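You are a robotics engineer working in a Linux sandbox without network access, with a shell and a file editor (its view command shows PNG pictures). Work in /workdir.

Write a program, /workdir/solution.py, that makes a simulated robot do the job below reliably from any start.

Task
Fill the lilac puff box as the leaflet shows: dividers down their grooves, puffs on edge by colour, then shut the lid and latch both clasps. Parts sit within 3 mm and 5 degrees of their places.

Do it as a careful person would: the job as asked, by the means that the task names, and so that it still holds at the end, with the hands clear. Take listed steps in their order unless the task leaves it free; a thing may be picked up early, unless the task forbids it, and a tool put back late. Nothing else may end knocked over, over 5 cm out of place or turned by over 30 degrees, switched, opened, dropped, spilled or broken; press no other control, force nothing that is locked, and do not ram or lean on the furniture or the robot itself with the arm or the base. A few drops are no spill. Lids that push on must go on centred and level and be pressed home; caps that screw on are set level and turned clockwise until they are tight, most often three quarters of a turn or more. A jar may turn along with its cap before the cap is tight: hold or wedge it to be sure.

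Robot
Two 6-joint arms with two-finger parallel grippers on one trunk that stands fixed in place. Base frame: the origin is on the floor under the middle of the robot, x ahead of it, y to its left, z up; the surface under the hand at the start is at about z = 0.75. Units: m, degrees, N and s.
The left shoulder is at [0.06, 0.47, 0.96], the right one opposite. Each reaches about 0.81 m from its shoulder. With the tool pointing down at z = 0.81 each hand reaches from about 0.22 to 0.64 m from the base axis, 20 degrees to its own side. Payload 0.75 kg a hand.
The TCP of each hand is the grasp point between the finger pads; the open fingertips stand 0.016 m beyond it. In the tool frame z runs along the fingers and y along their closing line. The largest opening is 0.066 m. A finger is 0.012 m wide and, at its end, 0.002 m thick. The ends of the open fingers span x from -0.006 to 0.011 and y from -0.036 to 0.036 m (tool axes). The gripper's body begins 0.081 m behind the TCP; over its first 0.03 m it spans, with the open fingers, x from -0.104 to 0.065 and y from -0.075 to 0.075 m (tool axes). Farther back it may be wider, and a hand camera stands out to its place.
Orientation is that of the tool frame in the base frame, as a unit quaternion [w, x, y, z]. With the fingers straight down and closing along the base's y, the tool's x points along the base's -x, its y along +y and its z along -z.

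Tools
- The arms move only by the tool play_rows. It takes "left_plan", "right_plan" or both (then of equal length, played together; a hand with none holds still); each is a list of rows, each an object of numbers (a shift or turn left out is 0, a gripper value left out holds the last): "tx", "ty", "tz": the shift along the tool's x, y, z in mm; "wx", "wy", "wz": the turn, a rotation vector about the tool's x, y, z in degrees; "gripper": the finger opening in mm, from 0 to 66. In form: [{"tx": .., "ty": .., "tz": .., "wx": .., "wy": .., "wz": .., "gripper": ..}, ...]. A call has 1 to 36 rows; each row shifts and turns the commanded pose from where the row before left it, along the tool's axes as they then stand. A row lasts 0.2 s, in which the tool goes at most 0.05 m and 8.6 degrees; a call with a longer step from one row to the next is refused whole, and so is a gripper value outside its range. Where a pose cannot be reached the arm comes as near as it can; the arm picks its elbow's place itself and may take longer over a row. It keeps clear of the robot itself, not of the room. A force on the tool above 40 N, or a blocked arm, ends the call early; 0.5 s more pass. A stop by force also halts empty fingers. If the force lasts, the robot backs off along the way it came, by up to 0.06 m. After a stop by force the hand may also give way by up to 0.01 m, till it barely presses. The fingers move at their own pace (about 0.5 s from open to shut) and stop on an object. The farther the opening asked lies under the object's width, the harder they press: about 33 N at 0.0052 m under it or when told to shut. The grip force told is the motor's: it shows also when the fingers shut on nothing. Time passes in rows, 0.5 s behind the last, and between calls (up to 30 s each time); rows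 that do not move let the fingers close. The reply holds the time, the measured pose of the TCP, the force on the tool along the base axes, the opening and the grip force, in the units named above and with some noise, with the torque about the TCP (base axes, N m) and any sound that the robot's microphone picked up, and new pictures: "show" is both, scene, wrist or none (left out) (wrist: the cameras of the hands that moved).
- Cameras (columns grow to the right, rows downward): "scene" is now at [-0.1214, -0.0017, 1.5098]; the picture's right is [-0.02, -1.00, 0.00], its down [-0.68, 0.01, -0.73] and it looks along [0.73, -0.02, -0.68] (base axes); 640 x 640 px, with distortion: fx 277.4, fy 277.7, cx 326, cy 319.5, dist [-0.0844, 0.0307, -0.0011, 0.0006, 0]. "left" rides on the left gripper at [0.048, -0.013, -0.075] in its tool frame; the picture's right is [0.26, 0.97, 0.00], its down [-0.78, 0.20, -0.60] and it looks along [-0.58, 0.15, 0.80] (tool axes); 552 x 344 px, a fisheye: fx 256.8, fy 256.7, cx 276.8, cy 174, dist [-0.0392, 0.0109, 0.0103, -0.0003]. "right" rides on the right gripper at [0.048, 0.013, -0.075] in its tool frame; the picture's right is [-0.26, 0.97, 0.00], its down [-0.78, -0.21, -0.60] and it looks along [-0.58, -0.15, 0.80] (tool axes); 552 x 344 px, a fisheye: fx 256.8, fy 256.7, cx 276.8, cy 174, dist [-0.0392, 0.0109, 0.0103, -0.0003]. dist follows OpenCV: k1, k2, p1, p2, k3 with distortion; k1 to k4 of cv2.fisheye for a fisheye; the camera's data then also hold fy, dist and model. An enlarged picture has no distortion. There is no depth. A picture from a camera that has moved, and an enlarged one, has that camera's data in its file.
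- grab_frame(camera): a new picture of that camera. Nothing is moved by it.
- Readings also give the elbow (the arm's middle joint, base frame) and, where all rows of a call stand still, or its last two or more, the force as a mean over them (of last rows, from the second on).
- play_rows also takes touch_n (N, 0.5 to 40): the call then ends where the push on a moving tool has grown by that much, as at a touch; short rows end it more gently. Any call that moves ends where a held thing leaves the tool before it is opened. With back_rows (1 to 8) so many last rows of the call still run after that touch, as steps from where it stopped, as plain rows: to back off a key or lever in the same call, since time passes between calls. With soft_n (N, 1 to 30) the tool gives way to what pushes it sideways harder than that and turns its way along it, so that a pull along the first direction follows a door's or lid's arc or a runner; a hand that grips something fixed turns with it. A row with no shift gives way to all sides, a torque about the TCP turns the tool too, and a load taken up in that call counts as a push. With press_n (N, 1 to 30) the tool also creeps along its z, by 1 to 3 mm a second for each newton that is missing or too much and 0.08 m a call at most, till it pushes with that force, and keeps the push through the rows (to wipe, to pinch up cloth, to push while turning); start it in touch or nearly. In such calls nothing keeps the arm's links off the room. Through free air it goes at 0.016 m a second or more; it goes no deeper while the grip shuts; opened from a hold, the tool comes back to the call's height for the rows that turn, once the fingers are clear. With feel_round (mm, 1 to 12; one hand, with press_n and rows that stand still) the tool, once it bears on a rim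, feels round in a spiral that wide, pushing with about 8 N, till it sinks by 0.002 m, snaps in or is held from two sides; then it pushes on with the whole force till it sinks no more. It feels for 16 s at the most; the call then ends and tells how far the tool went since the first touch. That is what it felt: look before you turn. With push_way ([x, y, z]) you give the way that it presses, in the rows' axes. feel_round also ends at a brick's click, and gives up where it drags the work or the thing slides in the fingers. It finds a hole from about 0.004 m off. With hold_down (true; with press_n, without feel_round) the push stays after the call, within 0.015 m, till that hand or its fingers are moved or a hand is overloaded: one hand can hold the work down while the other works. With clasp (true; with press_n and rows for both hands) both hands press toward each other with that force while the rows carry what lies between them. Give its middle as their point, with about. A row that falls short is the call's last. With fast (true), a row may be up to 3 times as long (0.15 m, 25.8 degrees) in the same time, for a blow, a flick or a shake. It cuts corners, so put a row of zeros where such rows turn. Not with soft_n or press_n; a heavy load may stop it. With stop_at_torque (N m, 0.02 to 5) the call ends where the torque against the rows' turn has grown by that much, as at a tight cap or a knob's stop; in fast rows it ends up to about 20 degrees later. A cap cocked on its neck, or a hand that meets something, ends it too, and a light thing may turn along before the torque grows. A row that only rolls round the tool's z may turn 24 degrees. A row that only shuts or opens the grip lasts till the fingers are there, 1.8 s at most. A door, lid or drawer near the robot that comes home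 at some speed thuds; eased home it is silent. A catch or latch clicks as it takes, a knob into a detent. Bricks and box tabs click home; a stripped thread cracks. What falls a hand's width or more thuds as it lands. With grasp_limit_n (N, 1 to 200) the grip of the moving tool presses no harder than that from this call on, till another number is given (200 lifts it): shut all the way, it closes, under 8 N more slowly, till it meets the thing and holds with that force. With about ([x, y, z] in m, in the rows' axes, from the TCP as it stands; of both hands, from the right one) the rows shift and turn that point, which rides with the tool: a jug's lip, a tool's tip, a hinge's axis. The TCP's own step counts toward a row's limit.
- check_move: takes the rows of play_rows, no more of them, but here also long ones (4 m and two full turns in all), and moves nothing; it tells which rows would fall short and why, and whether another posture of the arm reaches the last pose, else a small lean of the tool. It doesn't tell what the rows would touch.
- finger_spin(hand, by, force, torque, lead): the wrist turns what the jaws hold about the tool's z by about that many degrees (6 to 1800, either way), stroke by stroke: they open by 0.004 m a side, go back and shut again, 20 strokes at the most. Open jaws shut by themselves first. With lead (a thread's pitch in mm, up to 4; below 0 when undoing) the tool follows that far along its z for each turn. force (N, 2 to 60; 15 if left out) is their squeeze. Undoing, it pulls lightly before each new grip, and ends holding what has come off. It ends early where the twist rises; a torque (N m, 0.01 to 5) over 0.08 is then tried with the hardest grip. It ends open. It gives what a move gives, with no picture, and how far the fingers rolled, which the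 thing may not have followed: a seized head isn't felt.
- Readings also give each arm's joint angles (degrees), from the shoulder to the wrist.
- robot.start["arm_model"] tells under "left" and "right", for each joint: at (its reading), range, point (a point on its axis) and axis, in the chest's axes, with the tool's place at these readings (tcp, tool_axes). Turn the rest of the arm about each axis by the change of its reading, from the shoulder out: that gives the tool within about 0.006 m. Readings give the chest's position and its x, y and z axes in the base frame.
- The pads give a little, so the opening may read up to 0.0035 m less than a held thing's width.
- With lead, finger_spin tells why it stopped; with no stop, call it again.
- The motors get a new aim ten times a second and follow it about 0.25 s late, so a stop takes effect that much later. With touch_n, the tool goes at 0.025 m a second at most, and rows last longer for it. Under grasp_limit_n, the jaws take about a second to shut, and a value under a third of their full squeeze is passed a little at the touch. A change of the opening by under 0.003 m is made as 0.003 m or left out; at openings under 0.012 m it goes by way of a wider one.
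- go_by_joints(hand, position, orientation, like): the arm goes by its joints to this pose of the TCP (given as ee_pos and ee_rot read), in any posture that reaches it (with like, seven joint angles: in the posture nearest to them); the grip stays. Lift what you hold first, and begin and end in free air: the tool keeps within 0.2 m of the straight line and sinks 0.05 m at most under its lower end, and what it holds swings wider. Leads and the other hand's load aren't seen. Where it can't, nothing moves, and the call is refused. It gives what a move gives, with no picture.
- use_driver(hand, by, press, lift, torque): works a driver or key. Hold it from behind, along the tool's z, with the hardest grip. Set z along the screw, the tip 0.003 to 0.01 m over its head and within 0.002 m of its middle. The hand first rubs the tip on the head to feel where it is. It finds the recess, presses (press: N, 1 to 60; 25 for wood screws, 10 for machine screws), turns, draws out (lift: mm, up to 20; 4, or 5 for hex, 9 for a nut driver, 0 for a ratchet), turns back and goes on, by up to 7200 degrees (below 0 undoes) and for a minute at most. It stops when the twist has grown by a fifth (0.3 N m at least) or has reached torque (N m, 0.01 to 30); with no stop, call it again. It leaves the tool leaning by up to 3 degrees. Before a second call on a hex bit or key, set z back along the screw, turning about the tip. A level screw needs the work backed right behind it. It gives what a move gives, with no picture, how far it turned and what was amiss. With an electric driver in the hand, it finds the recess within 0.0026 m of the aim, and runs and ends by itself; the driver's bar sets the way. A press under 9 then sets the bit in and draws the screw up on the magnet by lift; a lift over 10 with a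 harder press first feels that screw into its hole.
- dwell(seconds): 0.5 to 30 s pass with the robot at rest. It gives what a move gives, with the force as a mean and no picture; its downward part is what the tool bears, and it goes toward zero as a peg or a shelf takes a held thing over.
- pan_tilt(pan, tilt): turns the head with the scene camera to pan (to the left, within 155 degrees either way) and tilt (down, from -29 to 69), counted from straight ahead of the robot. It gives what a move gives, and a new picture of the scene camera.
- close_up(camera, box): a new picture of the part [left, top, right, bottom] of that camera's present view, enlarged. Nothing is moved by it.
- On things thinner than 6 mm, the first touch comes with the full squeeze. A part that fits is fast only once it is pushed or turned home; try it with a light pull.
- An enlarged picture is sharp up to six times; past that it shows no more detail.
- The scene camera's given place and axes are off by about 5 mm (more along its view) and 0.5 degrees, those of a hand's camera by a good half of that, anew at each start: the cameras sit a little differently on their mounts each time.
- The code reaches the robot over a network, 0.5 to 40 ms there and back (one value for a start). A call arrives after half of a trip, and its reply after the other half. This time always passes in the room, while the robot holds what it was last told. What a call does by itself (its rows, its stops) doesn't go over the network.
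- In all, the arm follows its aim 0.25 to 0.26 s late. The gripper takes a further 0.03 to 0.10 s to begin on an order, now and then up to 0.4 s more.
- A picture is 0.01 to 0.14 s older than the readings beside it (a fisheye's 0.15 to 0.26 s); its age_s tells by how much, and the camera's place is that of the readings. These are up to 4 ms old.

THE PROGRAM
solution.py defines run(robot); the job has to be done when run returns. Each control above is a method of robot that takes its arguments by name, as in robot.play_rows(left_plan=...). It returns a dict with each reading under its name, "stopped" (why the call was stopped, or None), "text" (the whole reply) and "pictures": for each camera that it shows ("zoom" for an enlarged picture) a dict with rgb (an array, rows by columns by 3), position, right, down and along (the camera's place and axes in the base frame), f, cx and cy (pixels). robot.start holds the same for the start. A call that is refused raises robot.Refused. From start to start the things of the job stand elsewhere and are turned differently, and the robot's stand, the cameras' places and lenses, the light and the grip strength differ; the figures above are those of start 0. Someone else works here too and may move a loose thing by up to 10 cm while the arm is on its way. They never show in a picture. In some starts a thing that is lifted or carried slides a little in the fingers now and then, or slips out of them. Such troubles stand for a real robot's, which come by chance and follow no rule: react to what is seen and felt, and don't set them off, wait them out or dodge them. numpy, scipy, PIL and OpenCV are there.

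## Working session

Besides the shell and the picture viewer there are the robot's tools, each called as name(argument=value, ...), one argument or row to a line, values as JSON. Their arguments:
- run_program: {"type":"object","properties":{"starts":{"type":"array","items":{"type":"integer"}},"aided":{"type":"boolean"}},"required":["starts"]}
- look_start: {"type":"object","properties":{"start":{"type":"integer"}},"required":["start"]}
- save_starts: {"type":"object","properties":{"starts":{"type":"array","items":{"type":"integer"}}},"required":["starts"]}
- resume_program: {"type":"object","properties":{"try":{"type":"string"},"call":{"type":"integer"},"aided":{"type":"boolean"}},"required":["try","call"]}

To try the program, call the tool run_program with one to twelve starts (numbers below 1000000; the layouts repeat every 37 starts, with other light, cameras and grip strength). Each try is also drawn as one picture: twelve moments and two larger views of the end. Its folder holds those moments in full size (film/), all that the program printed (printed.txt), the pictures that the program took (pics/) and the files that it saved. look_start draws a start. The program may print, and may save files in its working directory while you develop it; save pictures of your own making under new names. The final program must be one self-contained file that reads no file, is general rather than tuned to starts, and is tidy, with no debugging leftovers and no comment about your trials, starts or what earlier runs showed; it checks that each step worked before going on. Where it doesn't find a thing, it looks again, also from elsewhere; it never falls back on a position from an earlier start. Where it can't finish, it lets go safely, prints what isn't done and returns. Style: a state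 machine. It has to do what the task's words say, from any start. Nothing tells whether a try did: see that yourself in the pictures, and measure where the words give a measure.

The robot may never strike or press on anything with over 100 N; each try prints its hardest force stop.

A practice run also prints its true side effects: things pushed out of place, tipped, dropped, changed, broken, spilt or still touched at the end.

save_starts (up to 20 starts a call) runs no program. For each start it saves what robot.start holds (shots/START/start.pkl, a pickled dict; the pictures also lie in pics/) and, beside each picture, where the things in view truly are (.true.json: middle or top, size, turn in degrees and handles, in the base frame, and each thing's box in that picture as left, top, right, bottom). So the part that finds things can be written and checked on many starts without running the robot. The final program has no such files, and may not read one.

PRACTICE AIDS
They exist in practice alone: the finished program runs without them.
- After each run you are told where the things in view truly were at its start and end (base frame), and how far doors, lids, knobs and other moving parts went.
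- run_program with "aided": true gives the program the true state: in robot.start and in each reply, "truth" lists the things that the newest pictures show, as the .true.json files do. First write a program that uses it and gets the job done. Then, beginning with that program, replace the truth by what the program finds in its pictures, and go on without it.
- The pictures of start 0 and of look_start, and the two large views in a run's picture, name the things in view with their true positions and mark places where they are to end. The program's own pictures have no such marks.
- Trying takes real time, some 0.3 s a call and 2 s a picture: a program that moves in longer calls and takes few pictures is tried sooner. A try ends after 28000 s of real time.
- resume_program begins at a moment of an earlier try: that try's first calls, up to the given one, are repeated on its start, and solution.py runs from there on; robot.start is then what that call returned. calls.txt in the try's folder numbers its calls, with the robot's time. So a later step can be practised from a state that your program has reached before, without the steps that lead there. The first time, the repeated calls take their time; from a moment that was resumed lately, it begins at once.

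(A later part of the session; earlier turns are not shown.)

```bash
cd /workdir && cat src/geo.py src/things.py
```

```text
from collections import Counter
from contextlib import suppress
from functools import cached_property
from itertools import product

import cv2
import numpy as np
from scipy.optimize import linear_sum_assignment
from scipy.spatial.transform import Rotation as Rot

# ---------------------------------------------------------------- rigid motions

def rot(axis, degrees):
    i, j = {'x': (1, 2), 'y': (2, 0), 'z': (0, 1)}[axis]
    R = np.eye(3)
    R[i, i] = R[j, j] = np.cos(np.radians(degrees))
    R[j, i] = np.sin(np.radians(degrees))
    R[i, j] = -R[j, i]
    return R


def pose(R=np.eye(3), p=(0, 0, 0)):
    T = np.eye(4)
    T[:3, :3] = R
    T[:3, 3] = p
    return T


def shift(x=0.0, y=0.0, z=0.0):
    return pose(p=(x, y, z))


def turn(axis, degrees):
    return pose(rot(axis, degrees))


def inv(T):
    return pose(T[:3, :3].T, -T[:3, :3].T @ T[:3, 3])


def apply(T, points):
    return np.asarray(points, float) @ T[:3, :3].T + T[:3, 3]


def from_vec(v):
    """Pose from three shifts (m) and a rotation vector (rad)."""
    return pose(Rot.from_rotvec(v[3:6]).as_matrix(), v[:3])


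def to_vec(T):
    return np.r_[T[:3, 3], Rot.from_matrix(T[:3, :3]).as_rotvec()]


def yaw_of(T):
    return float(np.degrees(np.arctan2(-T[0, 1], T[1, 1])))


def flat_pose(x, y, z, yaw):
    return pose(rot('z', yaw), (x, y, z))


def unit(v):
    v = np.asarray(v, float)
    return v / np.linalg.norm(v, axis=-1, keepdims=True)


DOWN = pose(np.diag([-1.0, 1.0, -1.0]))

# ---------------------------------------------------------------- arm kinematics

SIDE = {'left': 1.0, 'right': -1.0}
UPPER_ARM = (0.05955, 0.3)
FOREARM = 0.3
HAND = 0.1998
JOINT_LOW = np.radians([-175, -104, 2, -175, -105, -175])
JOINT_HIGH = np.radians([175, 70, 178, 175, 126, 175])
EASY_LOW = np.radians([-171, -100, 6, -110, 18, -171])
EASY_HIGH = np.radians([171, 66, 174, 110, 122, 171])
TIP = shift(0.0038, 0, 0.0164)
HAND_OUTLINE = np.array([(x, s * y, z) for x, y in ((0.025, 0.06), (-0.03, 0.06), (0.07, 0.02), (-0.104, 0.02))
                         for s in (-1, 1) for z in (-0.081, -0.111)])


def shoulder(name):
    return np.array([0.06, 0.47 * SIDE[name], 0.96])


def forward(name, q):
    c, s = np.cos(q), np.sin(q)
    rz = lambda i: np.array([[c[i], -s[i], 0], [s[i], c[i], 0], [0, 0, 1]])
    ry = lambda i: np.array([[c[i], 0, s[i]], [0, 1, 0], [-s[i], 0, c[i]]])
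    upper = rz(0) @ ry(1)
    fore = upper @ ry(2)
    tool = fore @ rz(3) @ ry(4) @ rz(5)
    p = shoulder(name) + upper @ [UPPER_ARM[0], 0, UPPER_ARM[1]] + FOREARM * fore[:, 2] + HAND * tool[:, 2]
    return pose(tool, p)


def wrist_reach(name, T):
    return float(np.linalg.norm(T[:3, 3] - HAND * T[:3, 2] - shoulder(name)))


def inverse(name, T):
    """Joint angles (elbow up, wrist bent down) for a tool pose, whatever their limits."""
    w = T[:3, 3] - HAND * T[:3, 2] - shoulder(name)
    upper, bend = np.hypot(*UPPER_ARM), np.arctan2(*UPPER_ARM)
    c = np.clip((w @ w - upper ** 2 - FOREARM ** 2) / (2 * upper * FOREARM), -1, 1)
    elbow = np.arccos(c)
    q = np.zeros(6)
    q[0] = np.arctan2(w[1], w[0])
    q[1] = np.arctan2(np.hypot(w[0], w[1]), w[2]) - np.arctan2(FOREARM * np.sin(elbow), upper + FOREARM * c) - bend
    q[2] = elbow + bend
    M = (rot('z', np.degrees(q[0])) @ rot('y', np.degrees(q[1] + q[2]))).T @ T[:3, :3]
    q[3] = np.arctan2(M[1, 2], M[0, 2])
    q[4] = np.arccos(np.clip(M[2, 2], -1, 1))
    q[5] = np.arctan2(M[2, 1], -M[2, 0])
    return q


def strain_of(name, T):
    """How far a tool pose lies beyond an arm's easy reach, or too near the robot's own body."""
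    q, hand = inverse(name, T), apply(T, HAND_OUTLINE)
    trunk = np.minimum(0.16 - hand[:, 0], 0.93 - hand[:, 2])
    turret = np.minimum(0.1 - np.linalg.norm(hand[:, :2] - shoulder(name)[:2], axis=1), 1.0 - hand[:, 2])
    joints = np.maximum(EASY_LOW - q, q - EASY_HIGH)
    return max(0.0, wrist_reach(name, T) - 0.588, trunk.max(), turret.max(), 0.1 * joints.max())


def hand_at(T, tilt=0.0):
    """The tool pose with the fingertips at a frame's origin, closing along its y, the wrist leaning toward its -x."""
    return T @ turn('y', -tilt) @ DOWN @ inv(TIP)

# ---------------------------------------------------------------- pictures

class View:
    """A picture with its camera model; T is the camera's pose as the robot reads it."""

    def __init__(self, picture, cast=None):
        self.cast = cast
        self.rgb = picture['rgb']
        self.h, self.w = self.rgb.shape[:2]
        axes = np.column_stack([picture[k] for k in ('right', 'down', 'along')])
        u, _, vt = np.linalg.svd(axes)
        self.T = pose(u @ vt, picture['position'])
        self.f = np.array([picture['f'], picture.get('fy', picture['f'])], float)
        self.c = np.array([picture['cx'], picture['cy']], float)
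        self.model = picture.get('model')
        self.dist = np.array(picture.get('dist', ()), float)

    def distort(self, xy):
        r2 = np.sum(xy * xy, -1, keepdims=True)
        k = self.dist
        if self.model == 'fisheye':
            r = np.sqrt(r2) + 1e-12
            t = np.arctan(r)
            return xy / r * t * (1 + t * t * (k[0] + t * t * (k[1] + t * t * (k[2] + t * t * k[3]))))
        if self.model and len(k):
            x, y = xy[..., :1], xy[..., 1:]
            skew = np.concatenate([2 * k[2] * x * y + k[3] * (r2 + 2 * x * x),
                                   k[2] * (r2 + 2 * y * y) + 2 * k[3] * x * y], -1)
            return xy * (1 + r2 * (k[0] + r2 * (k[1] + r2 * k[4]))) + skew
        return xy

    def pixels(self, points):
        """Pixels of points that are given in the camera's own frame."""
        points = np.asarray(points, float)
        return self.distort(points[..., :2] / np.maximum(points[..., 2:], 1e-3)) * self.f + self.c

    def project(self, points):
        return self.pixels(apply(inv(self.T), points))

    def rays(self, uv):
        """Directions of pixels in the camera's own frame."""
        want = (np.asarray(uv, float) - self.c) / self.f
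        xy = want.copy()
        if self.model:
            for _ in range(30):
                gain = 1 + np.sum(xy * xy, -1, keepdims=True) if self.model == 'fisheye' else 1
                xy = xy + (want - self.distort(xy)) * np.sqrt(gain)
        return np.concatenate([xy, np.ones_like(xy[..., :1])], -1)

    def on_plane(self, uv, z):
        d = self.rays(uv) @ self.T[:3, :3].T
        return self.T[:3, 3] + d * (z - self.T[2, 3]) / d[..., 2:]

    @cached_property
    def smooth(self):
        return cv2.GaussianBlur(self.rgb.astype(np.float32), (0, 0), 0.7)

    @cached_property
    def white(self):
        """The colour of the pale table top."""
        rgb = self.smooth[::4, ::4].reshape(-1, 3) + 1
        top = rgb.max(1)
        pale = rgb[rgb.min(1) > 0.8 * top]
        pale = pale if len(pale) > 100 else rgb
        pale = pale[pale.max(1) >= np.percentile(pale.max(1), 60)]
        if self.cast is not None:
            return self.cast * np.median(pale[:, 1]) / self.cast[1]
        blue = pale[:, 2] / pale[:, 1]
        return np.median(pale[blue <= np.percentile(blue, 60)], 0)

    @cached_property
    def grey(self):
        """Brightness, with the table at 1."""
        return (self.smooth / self.white).max(2)

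    @cached_property
    def hidden(self):
        """Where the black robot covers the picture."""
        rgb = self.smooth / self.white
        dark = (self.grey < 0.42) & (self.grey - rgb.min(2) < 0.2 * self.grey + 0.03)
        dark = cv2.morphologyEx(dark.astype(np.uint8), cv2.MORPH_OPEN, np.ones((5, 5), np.uint8))
        return cv2.dilate(dark, np.ones((5, 5), np.uint8)) > 0

    @cached_property
    def logs(self):
        return np.log(self.smooth / self.white + 0.025).astype(np.float32)

    @cached_property
    def hue(self):
        """Logarithms of red and of blue over green, zero on the table."""
        return self.logs[..., [0, 2]] - self.logs[..., 1:2]

    @cached_property
    def tint(self):
        return np.where(self.hidden[..., None], np.float32('nan'), self.hue)

    @cached_property
    def shade(self):
        shade = np.log(self.grey + 0.025).astype(np.float32)
        shade[self.hidden] = np.nan
        return shade

    @cached_property
    def lilac(self):
        return np.ascontiguousarray(self.tint[..., 1])

    @cached_property
    def plastic(self):
        """The lilac tint, unknown on things of a strong colour."""
        strong = (np.linalg.norm(self.hue - np.float32([0.04, 0.1]), axis=2) > 0.27).astype(np.uint8)
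        strong = cv2.dilate(cv2.morphologyEx(strong, cv2.MORPH_OPEN, np.ones((3, 3), np.uint8)), np.ones((5, 5), np.uint8))
        return np.where(strong > 0, np.float32('nan'), self.lilac)

    @cached_property
    def wood(self):
        return self.tint[..., 0] - self.tint[..., 1]

# ---------------------------------------------------------------- the things, in their own frames

TABLE = 0.75
GROOVES = [0.088, 0.044, 0.0, -0.044, -0.088]
SEAT_HEIGHT = 0.031
RIM_HEIGHT = 0.058
CLASPS = [0.075, -0.075]
PUFF_RADIUS = 0.027
PUFF_TINTS = {'brown': (0.40, -0.21), 'purple': (0.28, 0.64), 'pink': (0.73, 0.23),
              'yellow': (0.20, -1.27), 'green': (-0.60, -0.44), 'blue': (-0.50, 0.30)}
RIBBON_WIDTH = 26
FACET = 22.5
LEAFLET_ORDER = ['brown', 'purple', 'pink', 'yellow', 'green', 'blue']
PLACES = [(colour, 0.11 - 0.044 * k + side) for k, colour in enumerate(LEAFLET_ORDER) for side in (0.0088, -0.0088)]
HINGE = shift(0.053, 0, 0.0582)


def edge_points(a, b, inward, spacing):
    side = line_points(a, b, spacing)
    return np.hstack([side, np.tile(inward, (len(side), 1))])


def frame_lines(half_x, half_y, z, gap, spacing):
    """The four straight sides of a level rectangle, with inward directions."""
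    sides = [((s * half_x, gap - half_y, z), (s * half_x, half_y - gap, z), (-s, 0, 0)) for s in (-1, 1)]
    sides += [((gap - half_x, s * half_y, z), (half_x - gap, s * half_y, z), (0, -s, 0)) for s in (-1, 1)]
    return np.vstack([edge_points(*side, spacing) for side in sides])


def moved_lines(T, lines):
    return np.hstack([apply(T, lines[:, :3])] + [lines[:, k:k + 3] @ T[:3, :3].T for k in range(3, lines.shape[1], 3)])


def lid_pose(angle):
    return HINGE @ turn('y', angle) @ inv(HINGE)


def stepped_outline(eye, steps):
    """The outline of a stack of slabs; steps are (half x, half y, z) of their edges."""
    lines = []
    for axis, s in ((0, -1), (0, 1), (1, -1), (1, 1)):
        step = max(steps, key=lambda e: (e[axis] - s * eye[axis]) / (eye[2] - e[2]))
        a, b, inward = np.array(step, float), np.array(step, float), np.zeros(3)
        a[axis] = b[axis] = s * step[axis]
        b[1 - axis] -= 0.004
        a[1 - axis] = -b[1 - axis]
        inward[axis] = -s
        lines.append(edge_points(a, b, inward, 0.006))
    return np.vstack(lines)


def hull_lines(eye, corners, spacing):
    """The outline of a convex body as the eye sees it, with inward directions."""
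    rays = unit(corners - eye)
    axes = np.linalg.svd(rays.mean(0)[None])[2]
    seen = rays @ axes[1:].T / np.maximum(rays @ unit(rays.mean(0)), 0.05)[:, None]
    hull = corners[cv2.convexHull(seen.astype(np.float32), returnPoints=False)[:, 0]]
    lines = np.vstack([line_points(a, b, spacing) for a, b in zip(hull, np.roll(hull, -1, 0))])
    return np.hstack([lines, unit(corners.mean(0) - lines[:, :3])])


def corners_of(xs, ys, zs):
    return np.array([(x, y, z) for x in xs for y in ys for z in zs], float)


def band_lines(eye, centre, count=48):
    """The part of a puff's dark band that faces the eye; the puff's axis is y."""
    a = np.linspace(0, 2 * np.pi, count, endpoint=False)
    out = np.column_stack([np.cos(a), 0 * a, np.sin(a)])
    points = centre + PUFF_RADIUS * out
    lines = np.hstack([points, np.column_stack([-np.sin(a), 0 * a, np.cos(a)])])
    return lines[np.sum(unit(eye - points) * out, 1) > 0.4]


PUFF_SHAPE = (0.0222, 0.0045, 0.008)


def puff_outline(eye, count=56):
    """Points, directions and inward normals of a puff's outline as the eye sees it."""
    flat, round_, half = PUFF_SHAPE
    sight = unit(-eye)
    u = unit(np.cross(sight, [1e-3, 1, 0]))
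    a = np.linspace(0, 2 * np.pi, 720, endpoint=False)[:, None]
    across = np.cos(a) * u + np.sin(a) * np.cross(sight, u)
    n = across
    for _ in range(4):
        stretched = n * [round_, half, round_]
        points = flat * unit(n * [1, 0, 1] + 1e-9) + unit(stretched) * [round_, half, round_]
        size = np.sum(points * across, 1) / (np.linalg.norm(eye) + points @ sight)
        n = unit(across - size[:, None] * sight)
    seen = (points - eye) / ((points - eye) @ sight)[:, None]
    run = np.r_[0, np.cumsum(np.linalg.norm(np.diff(seen, axis=0), axis=1))]
    run = run / run[-1] + 1.5 * a[:, 0] / (2 * np.pi)
    at = np.linspace(0, run[-1], count, endpoint=False)
    points, n = (np.column_stack([np.interp(at, run, c) for c in v.T]) for v in (points, n))
    return np.hstack([points, unit(np.cross(n, points - eye)), -n])


def form(part, x):
    """A part's small move by six numbers, and the change of its thickness by a seventh."""
    return from_vec(x) @ np.diag([1, part.squash + x[6], 1, 1])


class Divider:
    """A plate that the hand's camera sees almost edge on: its first picture, taken at a known depth, tells how
    it lies between the pads, and later ones how it has slid in their plane."""
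    name = 'divider'
    thinnest, thickest, squash = 0.0005, 0.004, 0.95
    play = np.r_[0.002, 0.0005, 0.00002, np.radians([0.7, 0.7, 0.5]), 0.15]
    later_play = np.r_[0.002, 0.00002, 0.002, np.radians([0.02, 2, 0.02]), 0.1]
    half = np.array([0.0465, 0.00115, 0.027])

    def edges(self, view, T, reach):
        eye, (x, y, z) = inv(T)[:3, 3], self.half
        s = np.sign(eye[1])
        sides = [((0.005 - x, d, z), (x - 0.005, d, z), 0.003) for d in (-y, y)]
        sides += [((0.002 - x, s * y, -z), (x - 0.002, s * y, -z), 0.003)]
        for end in (-x, x):
            sides.append(((end, s * y, 0.002 - z), (end, s * y, z - 0.005), 0.002))
            if eye[0] / end > 1.1:
                sides.append(((end, -s * y, 0.002 - z), (end, -s * y, z - 0.005), 0.002))
                sides.append(((end, -y / 3, -z), (end, y / 3, -z), 0.0002))
        lines = np.vstack([line_points(*side) for side in sides])
        return find_steps(view, np.dstack([3 * view.tint, view.shade]), T, lines, reach, 0.04)


class Puff:
    """A foam disc whose axis is y; a grip makes it thinner."""
    thinnest, thickest = 0.005, 0.018
    play = later_play = np.r_[0.002, 0.0007, 0.002, np.radians([1.5, 0.01, 1.5]), 0.1]

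    def __init__(self, colour):
        self.colour, self.name, self.squash = colour, colour + ' puff', 0.97

    def likeness(self, view):
        want = np.float32(PUFF_TINTS[self.colour])
        size = np.linalg.norm(want)
        along, across = view.hue @ want / size, view.hue @ (want[::-1] * np.float32([1, -1])) / size
        return (np.minimum(along, size) - np.minimum(np.abs(across), 0.5)) / size

    def colouring(self, view):
        return np.clip(self.likeness(view), 0, 1)

    def patch(self, eye):
        return patch_of(puff_outline(eye), 0.0015)

    def edges(self, view, T, reach):
        eye = np.linalg.inv(T)[:3, 3]
        outline = find_steps(view, self.likeness(view), T, puff_outline(eye), reach, 0.05)
        band = find_ridges(view, -view.logs.max(2), T, band_lines(eye, np.zeros(3), 72), 0.002, reach, 0.08)
        return np.vstack([outline, band])

    def ribbon(self, view, T):
        """The angle about the axis at which the ribbon breaks the dark band, or None."""
        eye = inv(T)[:3, 3]
        angles = np.degrees(np.arctan2(eye[0], eye[2])) + np.arange(-52, 45, 0.5)
        a, y = np.radians(angles), np.array([[-0.55], [-0.4], [0.4], [0.55], [-0.1], [0.0], [0.1]])
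        r = PUFF_SHAPE[0] + PUFF_SHAPE[1] * np.sqrt(1 - y * y)
        rim = np.dstack([r * np.sin(a), PUFF_SHAPE[2] * self.squash * y + 0 * a, r * np.cos(a)])
        strip = sample(view.logs.max(2), view.pixels(apply(T, rim)))
        plain = np.nan_to_num(0.5 - np.clip((strip[:4].mean(0) - strip[4:].mean(0)) / 0.45, 0, 1))
        scores = np.convolve(plain, np.ones(2 * RIBBON_WIDTH + 1))
        return angles[0] + (scores.argmax() - RIBBON_WIDTH) / 2 if scores.max() > 3 else None


def patch_of(outline, margin):
    """Points just inside and just outside an outline, with their signs."""
    points = [outline[::3, :3] + d * margin * outline[::3, 6:9] for d in (1, 3, -1, -3)]
    return np.vstack(points), np.repeat([1, 1, -1, -1], len(points[0])) / (2 * len(points[0]))


def finger_lines(eye, opening):
    """The outline of both fingertips in the tool frame, with inward directions."""
    lines = []
    for s in (-1, 1):
        y = s * (opening / 2 - 0.00013)
        near, far = np.array([0.0088, y + s * 0.0017, 0.0164]), np.array([-0.0012, y, 0.0164])
        pieces = [(near, near + 0.026 * np.array([0.189, s * 0.459, -1]), (-1, 0, 0))]
        if s * (y - eye[1]) > 0.004:
            pieces += [(far, far + 0.026 * np.array([-0.354, s * 0.097, -1]), (0, s, 0)),
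                       (far + [0.001, 0, 0], far + [0.009, 0, 0], (0, s, 0))]
        lines += [edge_points(a, b, inward, np.linalg.norm(b - a) / 12)[1:] for a, b, inward in pieces]
    return np.vstack(lines)


class Box:
    name = 'box'
    turns = range(-75, 76, 15)

    def __init__(self):
        self.pose = self.home = None
        self.lid, self.dividers, self.puffs, self.latched = 180.0, set(), {}, set()
        rim, lid_rim = frame_lines(0.0489, 0.13315, 0.0565, 0.007, 0.004), frame_lines(0.0489, 0.1332, 0.06015, 0.007, 0.007)
        self.rim, self.lid_rim = (lines[self.plain(lines)] for lines in (rim, lid_rim))
        self.ribs = np.vstack([line_points((x, y + d, 0.005), (x, y + d, 0.045), 0.007)
                               for x in (-0.0446, 0.0446) for y in GROOVES for d in (-0.003, 0.003)])

    @staticmethod
    def plain(lines):
        """Which points of a rim are clear of the catches and the hinges."""
        x, y = lines[:, 0], np.abs(lines[:, 1])
        catch = (x < -0.048) & (np.abs(y - 0.075) < 0.016)
        hinge = (x > 0.048) & ((y < 0.012) | (np.abs(y - 0.096) < 0.012))
        return ~catch & ~hinge

    def colouring(self, view):
        return np.clip(view.lilac / 0.09, 0, 1) * (np.abs(view.tint[..., 0] - 0.05) < 0.15)

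    def patch(self, eye):
        body = stepped_outline(eye, [(0.05, 0.134, 0.0), (0.05, 0.134, 0.058)])
        if self.lid > 150:
            lid = stepped_outline(eye - [0.106, 0, 0], [(0.05, 0.134, 0.047), (0.05, 0.134, 0.058)])
            body = np.vstack([body[body[:, 6] >= 0], moved_lines(shift(0.106), lid[lid[:, 6] <= 0])])
        return patch_of(body, 0.006)

    def edges(self, view, T, reach):
        return (self.open_edges if self.lid else self.shut_edges)(view, T, reach)

    def divider_offset(self, view, camera, k):
        """How far from its seat a divider's top edge shows to a camera that stands beside it, or None."""
        T = inv(camera) @ self.pose
        eye = inv(T)[:3, 3]
        y = GROOVES[k] + np.sign(GROOVES[k] - eye[1]) * Divider.half[1]
        top = edge_points((-0.04, y, RIM_HEIGHT), (0.04, y, RIM_HEIGHT), (0, eye[1] - y, 0), 0.003)
        reach = np.ceil(0.0045 * view.f[0] / np.linalg.norm(top[:, :3].mean(0) - eye))
        found = best_peaks(find_steps(view, -view.lilac, T, top, reach, 0.02))
        rays = view.rays(found[found[:, 7] > 0, 3:5]) @ T[:3, :3]
        offsets = eye[1] + rays[:, 1] * (RIM_HEIGHT - eye[2]) / rays[:, 2] - y
        return float(np.percentile(np.abs(offsets), 60)) if len(offsets) >= 8 else None

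    def clasp_front(self, view, camera, y):
        """How far out from the box's middle a yellow clasp stands, or None if none shows."""
        C = inv(self.pose) @ camera
        rays = view.rays(np.argwhere((view.hue[..., 1] < -0.5) & (view.grey > 0.2))[:, ::-1]) @ C[:3, :3].T
        points = C[:3, 3] + rays * (0.046 - C[2, 3]) / rays[:, 2:]
        out = -points[(np.abs(points[:, 1] - y) < 0.009) & (np.abs(points[:, 0] + 0.075) < 0.025), 0]
        return float(np.percentile(out, 99)) if len(out) > 100 else None

    def shut_edges(self, view, T, reach):
        corners = np.vstack([corners_of((-x, x), (-y, y), (z,)) for x, y, z in (
            (0.0506, 0.131, 0), (0.048, 0.1338, 0), (0.0502, 0.1325, 0.0715), (0.0475, 0.1353, 0.0715))])
        beads = np.vstack([line_points((-0.0487, -0.125, z), (-0.0487, 0.125, z), 0.008) for z in (0.0565, 0.0694)])
        plain = np.where(np.isnan(view.plastic), np.float32('nan'), view.shade)
        return np.vstack([find_steps(view, view.plastic, T, hull_lines(inv(T)[:3, 3], corners, 0.005), reach, 0.02),
                          find_ridges(view, plain, T, beads, 0.003, reach, 0.02)])

    def open_edges(self, view, T, reach):
        eye = inv(T)[:3, 3]
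        outside = np.sum((eye - self.rim[:, :3]) * -self.rim[:, 6:9], 1)
        grazing = np.abs(outside) < 0.25 * (eye[2] - 0.0565)
        lines = np.vstack([self.rim[~grazing], moved_lines(lid_pose(self.lid), self.lid_rim)])
        found = [find_ridges(view, view.plastic, T, lines, 0.0035, reach, 0.015)]
        if grazing.any():
            clean = self.rim[grazing]
            clean[:, 6:9] *= np.where(outside[grazing] > 0, -1, 1)[:, None]
            clean[:, :3] -= 0.00183 * clean[:, 6:9]
            found.append(find_steps(view, view.plastic, T, clean, reach, 0.012))
        sight = np.abs(eye - self.ribs[:, :3])
        ribs = self.ribs[(sight[:, 1] < 0.7 * sight[:, 0]) & (sight[:, 0] > 0.3 * sight[:, 2])]
        if len(ribs) and view.f[0] / np.linalg.norm(eye) > 1200:
            found.append(find_ridges(view, view.plastic, T, ribs, 0.0018, reach, 0.012))
        if self.dividers:
            tops = [line_points((-0.036, GROOVES[k], 0.058), (0.036, GROOVES[k], 0.058), 0.012) for k in self.dividers]
            found.append(find_ridges(view, view.shade, T, np.vstack(tops), 0.0023, reach, 0.06))
        return np.vstack(found)


class Stand:
    """A stepped wooden plate with slots."""
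    turns = range(-75, 91, 15)

    def __init__(self):
        self.pose, self.full = None, set(range(len(self.slots)))

    def colouring(self, view):
        strength = np.linalg.norm(view.tint, axis=2)
        return np.clip(np.maximum(view.wood / 0.25, strength / 0.2 - 1.5), 0, 1)

    def patch(self, eye):
        return patch_of(stepped_outline(eye, self.steps), 0.005)

    def edges(self, view, T, reach):
        plate = find_steps(view, view.wood, T, stepped_outline(inv(T)[:3, 3], self.steps), reach, 0.05)
        return np.vstack([plate, self.contents(view, T, reach)]) if self.full else plate


class Rack(Stand):
    name = 'rack'
    steps = [(0.0695, 0.1093, 0.0), (0.0695, 0.1093, 0.008), (0.0595, 0.098, 0.02)]
    slots = [np.array([0.0, y, 0.035]) for y in (0.076, 0.038, 0.0, -0.038, -0.076)]

    def contents(self, view, T, reach):
        tops = [line_points(self.slots[k] + [-0.042, 0, 0.027], self.slots[k] + [0.042, 0, 0.027], 0.006)
                for k in self.full]
        return find_ridges(view, view.shade, T, np.vstack(tops), 0.002, reach, 0.06)


class Tray(Stand):
    name = 'tray'
    steps = [(0.1215, 0.1092, 0.0), (0.1215, 0.1092, 0.008), (0.1115, 0.099, 0.02)]
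    slots = [np.array([x, y, 0.035]) for x in (-0.08, 0.0, 0.08) for y in (0.078, 0.026, -0.026, -0.078)]
    colours = None

    def contents(self, view, T, reach):
        bands = np.vstack([band_lines(inv(T)[:3, 3], self.slots[k], 36) for k in self.full])
        return find_ridges(view, -view.shade, T, bands[bands[:, 2] > 0.025], 0.003, reach, 0.08)

    def sort_colours(self, view, camera):
        """Tells each slot's colour from a picture of the full tray, two puffs to a colour."""
        T = inv(camera) @ self.pose
        tints = []
        for slot in self.slots:
            band = band_lines(inv(T)[:3, 3], slot)[:, :3]
            rim = band[band[:, 2] > 0.035]
            uv = view.pixels(apply(T, np.vstack([rim + [0, d, 0] for d in (-0.004, 0.004)])))
            seen = sample(view.tint, uv[None])[0]
            seen = seen[np.isfinite(seen[:, 0])]
            tints.append(np.median(seen, 0) if len(seen) > 3 else (np.nan, np.nan))
        wanted = np.array([PUFF_TINTS[colour] for colour, _ in PLACES])
        cost = np.nan_to_num(np.linalg.norm(np.array(tints)[:, None] - wanted, axis=2), nan=0.5)
        self.colours = [PLACES[k][0] for k in linear_sum_assignment(cost)[1]]


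def planar(x):
    return flat_pose(x[0], x[1], 0, np.degrees(x[2]))


def find_on_table(view, thing, others):
    """The thing's pose on the table, away from others, from a picture of the head camera; or None."""
    xs, ys = np.arange(0.1, 0.8, 0.01), np.arange(-0.7, 0.7, 0.01)
    grid = np.dstack(np.meshgrid(xs, ys, indexing='ij') + (np.full((len(xs), len(ys)), TABLE + 0.02),))
    amount = cv2.GaussianBlur(np.nan_to_num(sample(thing.colouring(view), view.project(grid))), (0, 0), 5)
    for other in others:
        amount[np.linalg.norm(grid - other.pose[:3, 3], axis=2) < 0.15] = 0
    if thing.pose is not None:
        amount[np.linalg.norm(grid - thing.pose[:3, 3], axis=2) > 0.18] = 0
    trials = []
    for _ in range(3 if thing.pose is None else 1):
        centre = grid[np.unravel_index(amount.argmax(), amount.shape)]
        amount[np.linalg.norm(grid - centre, axis=2) < 0.17] = 0
        for yaw in thing.turns:
            seed = flat_pose(centre[0], centre[1], TABLE, yaw)
            x, score = search(view, thing, lambda x: inv(view.T) @ seed @ planar(x), np.array([0.04, 0.03, 0.1]), 500)
            trials.append((score, seed @ planar(x)))
    best = None
    for score, seed in sorted(trials, key=lambda t: -t[0])[:4]:
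        fit = Fit(view, thing.edges, lambda x: inv(view.T) @ seed @ planar(x) @ shift(z=x[3]),
                  np.array([0.01, 0.01, 0.05, 0.002]), 8)
        if score > 0.45 and fit.share > 0.2 and (best is None or fit.count > best[0]):
            best = fit.count, seed @ planar(fit.x)
```

```bash
cd /workdir && cat src/track.py src/arm.py
```

```text
# ---------------------------------------------------------------- fitting line models to pictures

RANDOM = np.random.default_rng(0)


def sample(image, uv, border=np.nan):
    uv = np.asarray(uv, np.float32)
    flat = uv.reshape(uv.shape[0], -1, 2)
    out = cv2.remap(image, flat[..., 0], flat[..., 1], cv2.INTER_LINEAR,
                    borderMode=cv2.BORDER_CONSTANT, borderValue=(border,) * 4)
    return out.reshape(uv.shape[:-1] + image.shape[2:])


def line_points(a, b, spacing):
    """Points along a straight piece, each with the piece's direction."""
    a, b = np.asarray(a, float), np.asarray(b, float)
    n = max(1, int(round(np.linalg.norm(b - a) / spacing)))
    s = (np.arange(n)[:, None] + 0.5) / n
    return np.hstack([a + s * (b - a), np.tile(unit(b - a), (n, 1))])


def profiles(view, image, points, tangents, reach, step=0.5, along=2.0):
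    """Picture values across model lines (camera frame): pixels, normals, offsets, values."""
    uv = view.pixels(points)
    t = unit(view.pixels(points + 1e-4 * tangents) - uv + 1e-9)
    n = np.column_stack([-t[:, 1], t[:, 0]])
    offsets = np.arange(-reach, reach + step / 2, step)
    grid = uv[:, None] + offsets[None, :, None] * n[:, None]
    values = np.mean([sample(image, grid + s * along * t[:, None]) for s in (-1, -0.5, 0, 0.5, 1)], 0)
    return uv, n, offsets, values


def window_mean(values, offsets, low, high):
    """Means of each profile over [offset + low, offset + high]; low and high are per profile."""
    step = offsets[1] - offsets[0]
    bad = np.isnan(values)
    stack = np.dstack([np.cumsum(np.where(bad, 0, values), 1), np.cumsum(bad, 1)]).astype(np.float32)
    rows = np.arange(len(values))[:, None] + np.zeros(len(offsets))

    def at(d):
        return sample(stack, np.dstack([np.arange(len(offsets)) - 0.5 + d[:, None] / step, rows]))

    total = at(high) - at(low)
    return np.where(total[..., 1] < 0.01, total[..., 0] * step / (high - low)[:, None], np.nan)


def find_ridges(view, image, T, lines, width, reach, faint):
    """How well a bright line shows at each distance from the model's lines."""
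    points, tangents = apply(T, lines[:, :3]), lines[:, 3:6] @ T[:3, :3].T
    w = np.clip(width * view.f[0] / np.maximum(points[:, 2], 0.02), 1.5, 30)
    side = np.maximum(w / 2, 1.5)
    uv, n, offsets, values = profiles(view, image, points, tangents, np.ceil(reach + w.max() + 3))
    middle = window_mean(values, offsets, -w / 2, w / 2)
    before = window_mean(values, offsets, -w / 2 - side, -w / 2)
    after = window_mean(values, offsets, w / 2, w / 2 + side)
    score = np.sqrt(np.clip(middle - before, 0, None) * np.clip(middle - after, 0, None))
    return evidence(lines, uv, n, score[:, np.abs(offsets) <= reach] / faint)


def find_steps(view, image, T, lines, reach, faint):
    """How much the value rises toward the side that columns 6 to 8 name; of colours, how much they differ."""
    points, tangents = apply(T, lines[:, :3]), lines[:, 3:6] @ T[:3, :3].T
    uv, n, offsets, values = profiles(view, image, points, tangents, np.ceil(reach + 5))
    w = np.full(len(points), 2.0)
    rises = [window_mean(v, offsets, 0 * w, w) - window_mean(v, offsets, -w, 0 * w)
             for v in np.atleast_3d(values).transpose(2, 0, 1)]
    if image.ndim == 3:
        score = np.linalg.norm(rises, axis=0)
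    else:
        inward = view.pixels(points + 1e-4 * lines[:, 6:9] @ T[:3, :3].T) - uv
        score = rises[0] * np.sign(np.sum(inward * n, 1))[:, None]
    return evidence(lines, uv, n, score[:, np.abs(offsets) <= reach] / faint)


def evidence(lines, uv, n, score):
    """A row for each model point in view: the point, its pixel, its normal, then scores by half pixels."""
    rows = np.column_stack([lines[:, :3], uv, n, np.clip(np.nan_to_num(score), 0, None)])
    return rows[np.isfinite(score[:, score.shape[1] // 2])]


def best_peaks(rows):
    """A row for each model point: the point, the pixel of its best peak, the normal, a weight."""
    score = rows[:, 7:]
    offsets = (np.arange(score.shape[1]) - score.shape[1] // 2) / 2
    inner = score[:, 1:-1]
    peak = (inner >= score[:, :-2]) & (inner > score[:, 2:])
    k = np.argmax(peak * inner * (1 - 0.3 * (offsets[1:-1] / offsets[-1]) ** 2), 1) + 1
    i = np.arange(len(score))
    a, b, c = score[i, k - 1], score[i, k], score[i, k + 1]
    found = peak[i, k - 1] & (b > 1)
    place = found * (offsets[k] + 0.25 * (a - c) / np.minimum(a - 2 * b + c, -1e-9))
    return np.column_stack([rows[:, :3], rows[:, 3:5] + place[:, None] * rows[:, 5:7], rows[:, 5:7],
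                            found * np.clip(b / 4, 0, 1)])


def misses(view, T, found):
    return np.sum((view.pixels(apply(T, found[:, :3])) - found[:, 3:5]) * found[:, 5:7], 1)


def slopes(function, x):
    value = function(x)
    return value, np.stack([(function(x + 1e-6 * e) - value) / 1e-6 for e in np.eye(len(x))], -1)


def draw_steps(J, sigma, spread, count):
    """Random steps, the first of them zero, that move a model's pixels by about spread."""
    cover = np.linalg.inv(J.T @ J * (3 / len(J) / spread ** 2) + np.diag(1 / sigma ** 2))
    steps = RANDOM.normal(size=(count, len(sigma))) @ np.linalg.cholesky(cover).T
    steps[0] = 0
    return steps


class Fit:
    """Fits numbers x, known to within sigma, so that a model at place(x) meets its edges in a view."""

    def __init__(self, view, edges, place, sigma, reach, start=None):
        self.view, self.edges, self.place, self.sigma = view, edges, place, sigma
        self.x = np.zeros(len(sigma)) if start is None else start
        while reach > 4:
            self.scan(reach)
            reach = np.ceil(reach / 2.5)
        for reach in (4, 3, 2.5):
            self.refine(reach)
        self.T = place(self.x)
        self.met = (np.abs(misses(view, self.T, self.found)) < 1.0) & (self.found[:, 7] > 0)
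        self.count = int(self.met.sum())
        self.share = self.count / max(len(self.found), 1)

    def scan(self, reach):
        """Draws ever closer rounds of trials that gather the most edge strength."""
        rows = self.edges(self.view, self.place(self.x), reach)
        if len(rows) < 6:
            return
        J = slopes(lambda x: misses(self.view, self.place(x), rows), self.x)[1]
        strength = np.clip(rows[:, 7:] / 4, 0, 1).astype(np.float32)
        middle, step = strength.shape[1] // 2, np.zeros(len(self.x))
        for spread in reach * np.array([0.5, 0.5, 0.3, 0.2, 0.1, 0.05]):
            scores = cv2.GaussianBlur(strength, (0, 0), 0.5 + spread / 3, sigmaY=1e-3)
            scores[:, [0, -1]] = 0
            trials = step + draw_steps(J, self.sigma, spread, 1500)
            at = np.clip(np.rint(2 * trials @ J.T).astype(int) + middle, 0, 2 * middle)
            gathered = scores[np.arange(len(J)), at].sum(1)
            step = trials[np.argmax(gathered - 0.3 * np.sum(((self.x + trials) / self.sigma) ** 2, 1))]
        self.x = self.x + step

    def refine(self, reach):
        self.found = found = best_peaks(self.edges(self.view, self.place(self.x), reach))
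        prior = 1 / (2 * self.sigma) ** 2
        for _ in range(3):
            r, J = slopes(lambda x: misses(self.view, self.place(x), found), self.x)
            w = found[:, 7] / (1 + (r / (reach / 2.5)) ** 2) ** 2
            self.cover = np.linalg.inv(J.T @ (J * w[:, None]) + np.diag(prior))
            self.x = self.x - self.cover @ (J.T @ (w * r) + prior * self.x)

    def doubt(self, function):
        """The largest standard error of a point that depends on the fitted numbers."""
        J = slopes(function, self.x)[1]
        return float(np.sqrt(np.linalg.eigvalsh(J @ self.cover @ J.T).max()))


def search(view, thing, place, sigma, count):
    """Draws trials of numbers x for the best cover of a thing's colour patch: x and a score up to 1."""
    colouring = np.nan_to_num(thing.colouring(view) - 0.5).astype(np.float32)
    x = np.zeros(len(sigma))
    for spread in (60, 30, 15, 8, 4):
        points, signs = thing.patch(inv(place(x))[:3, 3])
        uv, J = slopes(lambda x: view.pixels(apply(place(x), points)), x)
        near = np.all(np.abs(uv - [view.w / 2, view.h / 2]) < 0.6 * view.w, 1) & (apply(place(x), points)[:, 2] > 0.03)
        if near.sum() < 10:
            return x, 0.0
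        steps = draw_steps(J[near].reshape(-1, len(x)), sigma, spread, count)
        blurred = cv2.GaussianBlur(colouring, (0, 0), 1 + spread / 15)
        scores = sample(blurred, uv[near] + np.tensordot(steps, J[near], (1, 2)), 0.0) @ signs[near]
        x = x + steps[np.argmax(scores - 0.001 * np.sum(((x + steps) / sigma) ** 2, 1))]
    return x, scores.max()

# ---------------------------------------------------------------- one arm

STILL = {'tx': 0.0}


class Trouble(Exception):
    """A step did not work out; the text says what was seen."""


class Dropped(Trouble):
    """A part has left the fingers; place is where it was last held."""

    def __init__(self, part, place):
        super().__init__('the %s has left the fingers' % part.name)
        self.part, self.place = part, place


def quaternion_pose(position, q):
    return pose(Rot.from_quat([q[1], q[2], q[3], q[0]]).as_matrix(), position)


def nominal_mount(name):
    s = SIDE[name]
    along = unit([-0.5768, 0.1527 * s, 0.8025])
    right = unit([0.2562 * s, 0.9666, 0.0])
    right = unit(right - along * (right @ along))
    return pose(np.column_stack([right, np.cross(along, right), along]), [0.0483, -0.0128 * s, -0.0742])


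def lead(q, sense):
    """How far the command has to lie ahead of joints that move in the given sense, for weight and friction."""
    load = 1.6 * (UPPER_ARM[0] * np.cos(q[1]) + UPPER_ARM[1] * np.sin(q[1])) + FOREARM * np.sin(q[1] + q[2]) - 0.4
    sag = np.array([0, -0.8 - 1.7 * load, -0.5, 0, -0.05, 0])
    return np.radians(sag + sense * np.array([0.25, 0.53 + load, 0.37, 0.11, 0.08, 0.24]))


def with_lead(goal, start):
    return goal + lead(goal, np.clip((goal - start) / np.radians(0.06), -1, 1))


class Arm:
    """Keeps the commanded joints and the calibration of one arm."""

    def __init__(self, robot, name):
        self.robot, self.name = robot, name
        self.mount = nominal_mount(name)
        self.base, self.offset, self.offsets, self.clicks = np.eye(4), np.zeros(6), {}, 0
        self.cast = self.part = self.held = None
        self.lens = View(robot.start['pictures'][name])
        self.read(robot.start)
        self.lose_track()

    def lose_track(self):
        self.command = self.q + lead(self.q, 0)
        self.unsure = np.full(6, np.radians(1.0) ** 2)

    def keep_track(self, start, last):
        """Corrects the reckoned command by where the joints have come to rest; last began the move's final leg."""
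        moved = self.q - last
        stuck = np.abs(moved) < np.radians(0.2)
        ahead = np.clip(self.command - self.q, lead(self.q, -1), lead(self.q, 1))
        ahead = np.where(stuck, ahead, lead(self.q, np.sign(moved)))
        self.unsure += np.radians(0.03) ** 2 + (0.004 * np.abs(self.q - start).max()) ** 2
        gain = self.unsure / (self.unsure + np.radians(np.where(stuck, 0.3, 0.17)) ** 2)
        self.command = self.command + gain * (self.q + ahead - self.command)
        self.unsure *= 1 - gain * ~stuck

    def read(self, reply):
        n = self.name
        self.reply = reply
        self.clicks += 'click' in str(reply.get('heard'))
        self.width = reply[n + '_gripper_width']
        self.force = np.array(reply.get(n + '_mean force', reply[n + '_force']), float)
        q = np.radians(np.array(reply[n + '_joint angles'], float)[[0, 1, 3, 4, 5, 6]])
        q[[0, 3, 5]] *= -SIDE[n]
        turned = quaternion_pose((0, 0, 0), reply[n + '_ee_rot'])

        def misfit(q):
            T = forward(n, q)
            elbow = shoulder(n) + rot('z', np.degrees(q[0])) @ rot('y', np.degrees(q[1])) @ [UPPER_ARM[0], 0, UPPER_ARM[1]]
            return np.r_[T[:3, 3] - reply[n + '_ee_pos'], elbow - reply[n + '_elbow'], 0.05 * to_vec(inv(turned) @ T)[3:]]

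        r, J = slopes(misfit, q)
        self.q = q - np.linalg.solve(J.T @ J + 0.06 ** 2 * np.eye(6), J.T @ r)

    @property
    def tool(self):
        """Where the tool truly is, as far as the pictures have shown."""
        return self.tool_at(self.q)

    def tool_at(self, q):
        return self.base @ forward(self.name, q + self.offset)

    def reach(self, T):
        return wrist_reach(self.name, inv(self.base) @ T)

    def strain(self, *poses):
        return max(strain_of(self.name, inv(self.base) @ T) for T in poses)

    def joints_for(self, T):
        q = inverse(self.name, inv(self.base) @ T)
        if self.reach(T) > 0.603 or np.any(q < JOINT_LOW) or np.any(q > JOINT_HIGH):
            raise Trouble('the %s arm cannot reach %s' % (self.name, T[:3, 3].round(3)))
        return q - self.offset

    def rows_to(self, joints, step, spin=6.0):
        """Rows that lead the command through the given joint angles."""
        rows, q0 = [], self.command
        for q1 in joints:
            n = 1
            while True:
                path = [forward(self.name, q0 + (q1 - q0) * k / n) for k in range(n + 1)]
                moves = np.array([to_vec(inv(a) @ b) for a, b in zip(path, path[1:])])
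                excess = max(np.linalg.norm(moves[:, :3], axis=1).max() / step,
                             np.degrees(np.linalg.norm(moves[:, 3:], axis=1).max()) / spin)
                if excess <= 1:
                    break
                n = max(n + 1, int(n * excess))
            for move in moves:
                values = np.r_[1000 * move[:3], np.degrees(move[3:])]
                rows.append(dict(zip(('tx', 'ty', 'tz', 'wx', 'wy', 'wz'), map(float, values))))
            q0 = q1
        return rows

    def send(self, rows, **options):
        """Plays rows; a stop or an emptied grip is a trouble."""
        self.read(self.robot.play_rows(**{self.name + '_plan': rows}, **options))
        stopped = self.reply['stopped']
        if stopped:
            self.wait(0.5)
            self.lose_track()
        self.check_hold()
        if stopped:
            raise Trouble('the %s arm was stopped: %s' % (self.name, stopped))

    def wait(self, seconds):
        self.read(self.robot.dwell(seconds=seconds))

    def check_hold(self):
        if self.part and self.width < self.part.thinnest:
            part, self.part = self.part, None
            raise Dropped(part, self.tool @ self.held)

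    def play(self, path, step, spin):
        """Leads the joints along a path that begins where they are."""
        commands = [with_lead(path[1], path[0]) - path[1] + path[0]] + [with_lead(b, a) for a, b in zip(path, path[1:])]
        rows = self.rows_to(commands, step, spin) + [STILL] * 2
        for k in range(0, len(rows), 36):
            self.send(rows[k:k + 36])
        self.command = commands[-1]
        self.keep_track(path[0], path[-2])

    def travel(self, *poses):
        """A quick move by the joints through free air, with its middle lifted where it would sag."""
        path = [self.q]
        for goal in map(self.joints_for, poses):
            first, middle, last = (self.tool_at(q) @ TIP for q in (path[-1], (path[-1] + goal) / 2, goal))
            sag = min(first[2, 3], last[2, 3]) - middle[2, 3]
            if sag > 0.005:
                with suppress(Trouble):
                    path.append(self.joints_for(shift(z=sag) @ middle @ inv(TIP)))
            path.append(goal)
        self.play(path, 0.04, 8.0)

    def glide(self, *goals, step=0.01):
        """A slow move in straight lines."""
        path, start = [self.q], self.tool
        for goal in goals:
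            way = to_vec(inv(start) @ goal)
            count = int(np.ceil(max(np.linalg.norm(way[:3]) / 0.025, np.linalg.norm(way[3:]) / 0.1, 1e-3)))
            path += [self.joints_for(start @ from_vec(way * k / count)) for k in range(1, count + 1)]
            start = goal
        self.play(path, step, 4.0)

    def rise(self, height):
        """Takes the fingertips straight up to a height over the table, drawing in where the reach ends."""
        goal = shift(z=TABLE + height - (self.tool @ TIP)[2, 3]) @ self.tool
        if goal[2, 3] > self.tool[2, 3] + 0.005:
            while self.reach(goal) > 0.597:
                goal = pose(p=0.002 * unit(shoulder(self.name) - goal[:3, 3])) @ goal
            self.glide(goal, step=0.02)

    def off_by(self, goal):
        """How far the fingertips, or the part that they hold, are from a goal; height counts less."""
        point = self.held if self.part else TIP
        way = ((self.tool @ point)[:3, 3] - (goal @ point)[:3, 3]) * [1, 1, 0.4]
        return float(np.hypot(np.linalg.norm(way), 0.03 * np.linalg.norm(to_vec(inv(self.tool) @ goal)[3:])))

    def settle(self, goal, within, tries=4):
        """Closes in on a goal; tells whether the hand got near enough."""
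        for _ in range(tries):
            if self.off_by(goal) < within:
                break
            self.glide(goal)
        return self.off_by(goal) < within

    def ease(self, *rows, **options):
        """Takes the strain off the joints, so that they stay at rest through the rows that follow."""
        eased = self.q + lead(self.q, 0)
        self.send(self.rows_to([eased], 0.04, 8.0) + list(rows), **options)
        self.command = eased

    def grip(self, opening, **options):
        self.ease({'gripper': 1000.0 * opening}, **options)

    def take(self, part, place):
        """Shuts the fingers on the faces of a part that stands at a place; tells whether they hold it."""
        self.grip(0.0, grasp_limit_n=200)
        if part.thinnest <= self.width <= part.thickest:
            held = inv(self.tool) @ place
            self.part = part
            self.held = pose(rot('y', np.degrees(np.arctan2(held[0, 2], held[2, 2]))), held[:3, 3] * [1, 0, 1])
            if isinstance(part, Puff):
                part.squash = self.width / (2 * PUFF_SHAPE[2])
        return self.part is not None

    def release(self, opening):
        self.part = None
        self.grip(opening)

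    def picture(self, half=0.95, down=-0.55, right=0.0):
        """An undistorted picture round a direction of the hand's camera."""
        ends = self.lens.pixels([[right - half, down, 1], [right + half, down, 1]])
        row = np.clip(ends[:, 1].mean(), 8, self.lens.h - 8)
        box = [max(ends[0, 0], 0), row - 6, min(ends[1, 0], self.lens.w), row + 6]
        reply = self.robot.close_up(camera=self.name, box=[int(round(v)) for v in box])
        return View(reply['pictures']['zoom'], self.cast)

    def calibrate(self, view):
        """Finds the camera's place on the hand from the fingertips' outline."""
        def edges(view, T, reach):
            return find_steps(view, -view.grey, T, finger_lines(inv(T)[:3, 3], self.width), reach, 0.08)

        nominal = nominal_mount(self.name)
        fit = Fit(view, edges, lambda x: inv(nominal @ from_vec(x)), np.repeat([0.003, 0.005], 3), 24)
        if fit.share > 0.7:
            self.mount = inv(fit.T)
        return fit.share > 0.7

    def head_for(self, thing):
        """Takes up the joint errors that were last seen at a thing."""
        self.offset = self.offsets.get(thing.name, self.offset)

    def locate(self, thing, view, wide=False):
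        """Fits a thing on the table and this arm's joint errors to a picture; tells whether it fitted.
        The errors turn the hand by some degrees, but hardly shift it: at first sight the base takes up that shift."""
        def base(x):
            return self.base if self.offsets else pose(p=(self.tool - self.tool_at(self.q + x[:6]))[:3, 3] * [1, 1, 0])

        def place(x):
            return inv(base(x) @ forward(self.name, self.q + self.offset + x[:6]) @ self.mount) @ thing.pose @ planar(x[6:])

        doubt = (0.15, 0.5) if thing.name in self.offsets else (0.3, 1.2) if self.offsets else (0.3, 3.0)
        sigma = np.r_[np.radians(np.repeat(doubt, 3)), (0.012, 0.012, 0.04) if wide else (0.003, 0.003, 0.01)]
        start = search(view, thing, place, sigma, 4000)[0] if wide else None
        fit = Fit(view, thing.edges, place, sigma, np.ceil((0.13 if wide else 0.08) * view.f[0]), start)
        if fit.share < (0.45 if wide else 0.38) or fit.count < (40 if wide else 20):
            return False
        if self.cast is None:
            self.cast = view.white
        self.base = base(fit.x)
        self.offset = self.offsets[thing.name] = self.offset + fit.x[:6]
        thing.pose = thing.pose @ planar(fit.x[6:])
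        return True

    def inspect(self, view):
        """Fits the pose of the held part to a picture; tells whether it fitted."""
        part = self.part
        pads = pose(p=inv(self.held)[:3, 3] * [1, 0, 1]) @ shift(z=-0.009)
        for scale, share in ((1, 0.6), (3.5, 0.66)):
            fit = Fit(view, part.edges, lambda x: inv(self.mount) @ self.held @ pads @ form(part, x) @ inv(pads),
                      part.play * scale, np.ceil(0.04 * scale * view.f[0]))
            if fit.share >= share and fit.count >= 15:
                self.held = self.held @ pads @ from_vec(fit.x) @ inv(pads)
                part.play = part.later_play
                return True
        return False

    def spot(self, part, guesses, view, sigma, wide=None):
        """The pose of a part that fits a picture best, sought near some guesses, or as wide round them; or None."""
        best, most = None, 0.45
        for guess in guesses:
            seen = inv(self.tool @ self.mount) @ guess
            if wide is not None:
                seen = seen @ from_vec(search(view, part, lambda x: seen @ from_vec(x), wide, 2000)[0])
            fit = Fit(view, part.edges, lambda x: seen @ form(part, x), sigma,
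                      np.ceil(2.5 * sigma[:3].max() / max(seen[2, 3], 0.05) * view.f[0] + 3))
            if fit.share > most and fit.count >= 15:
                best, most = self.tool @ self.mount @ seen @ from_vec(fit.x), fit.share
        return best
```

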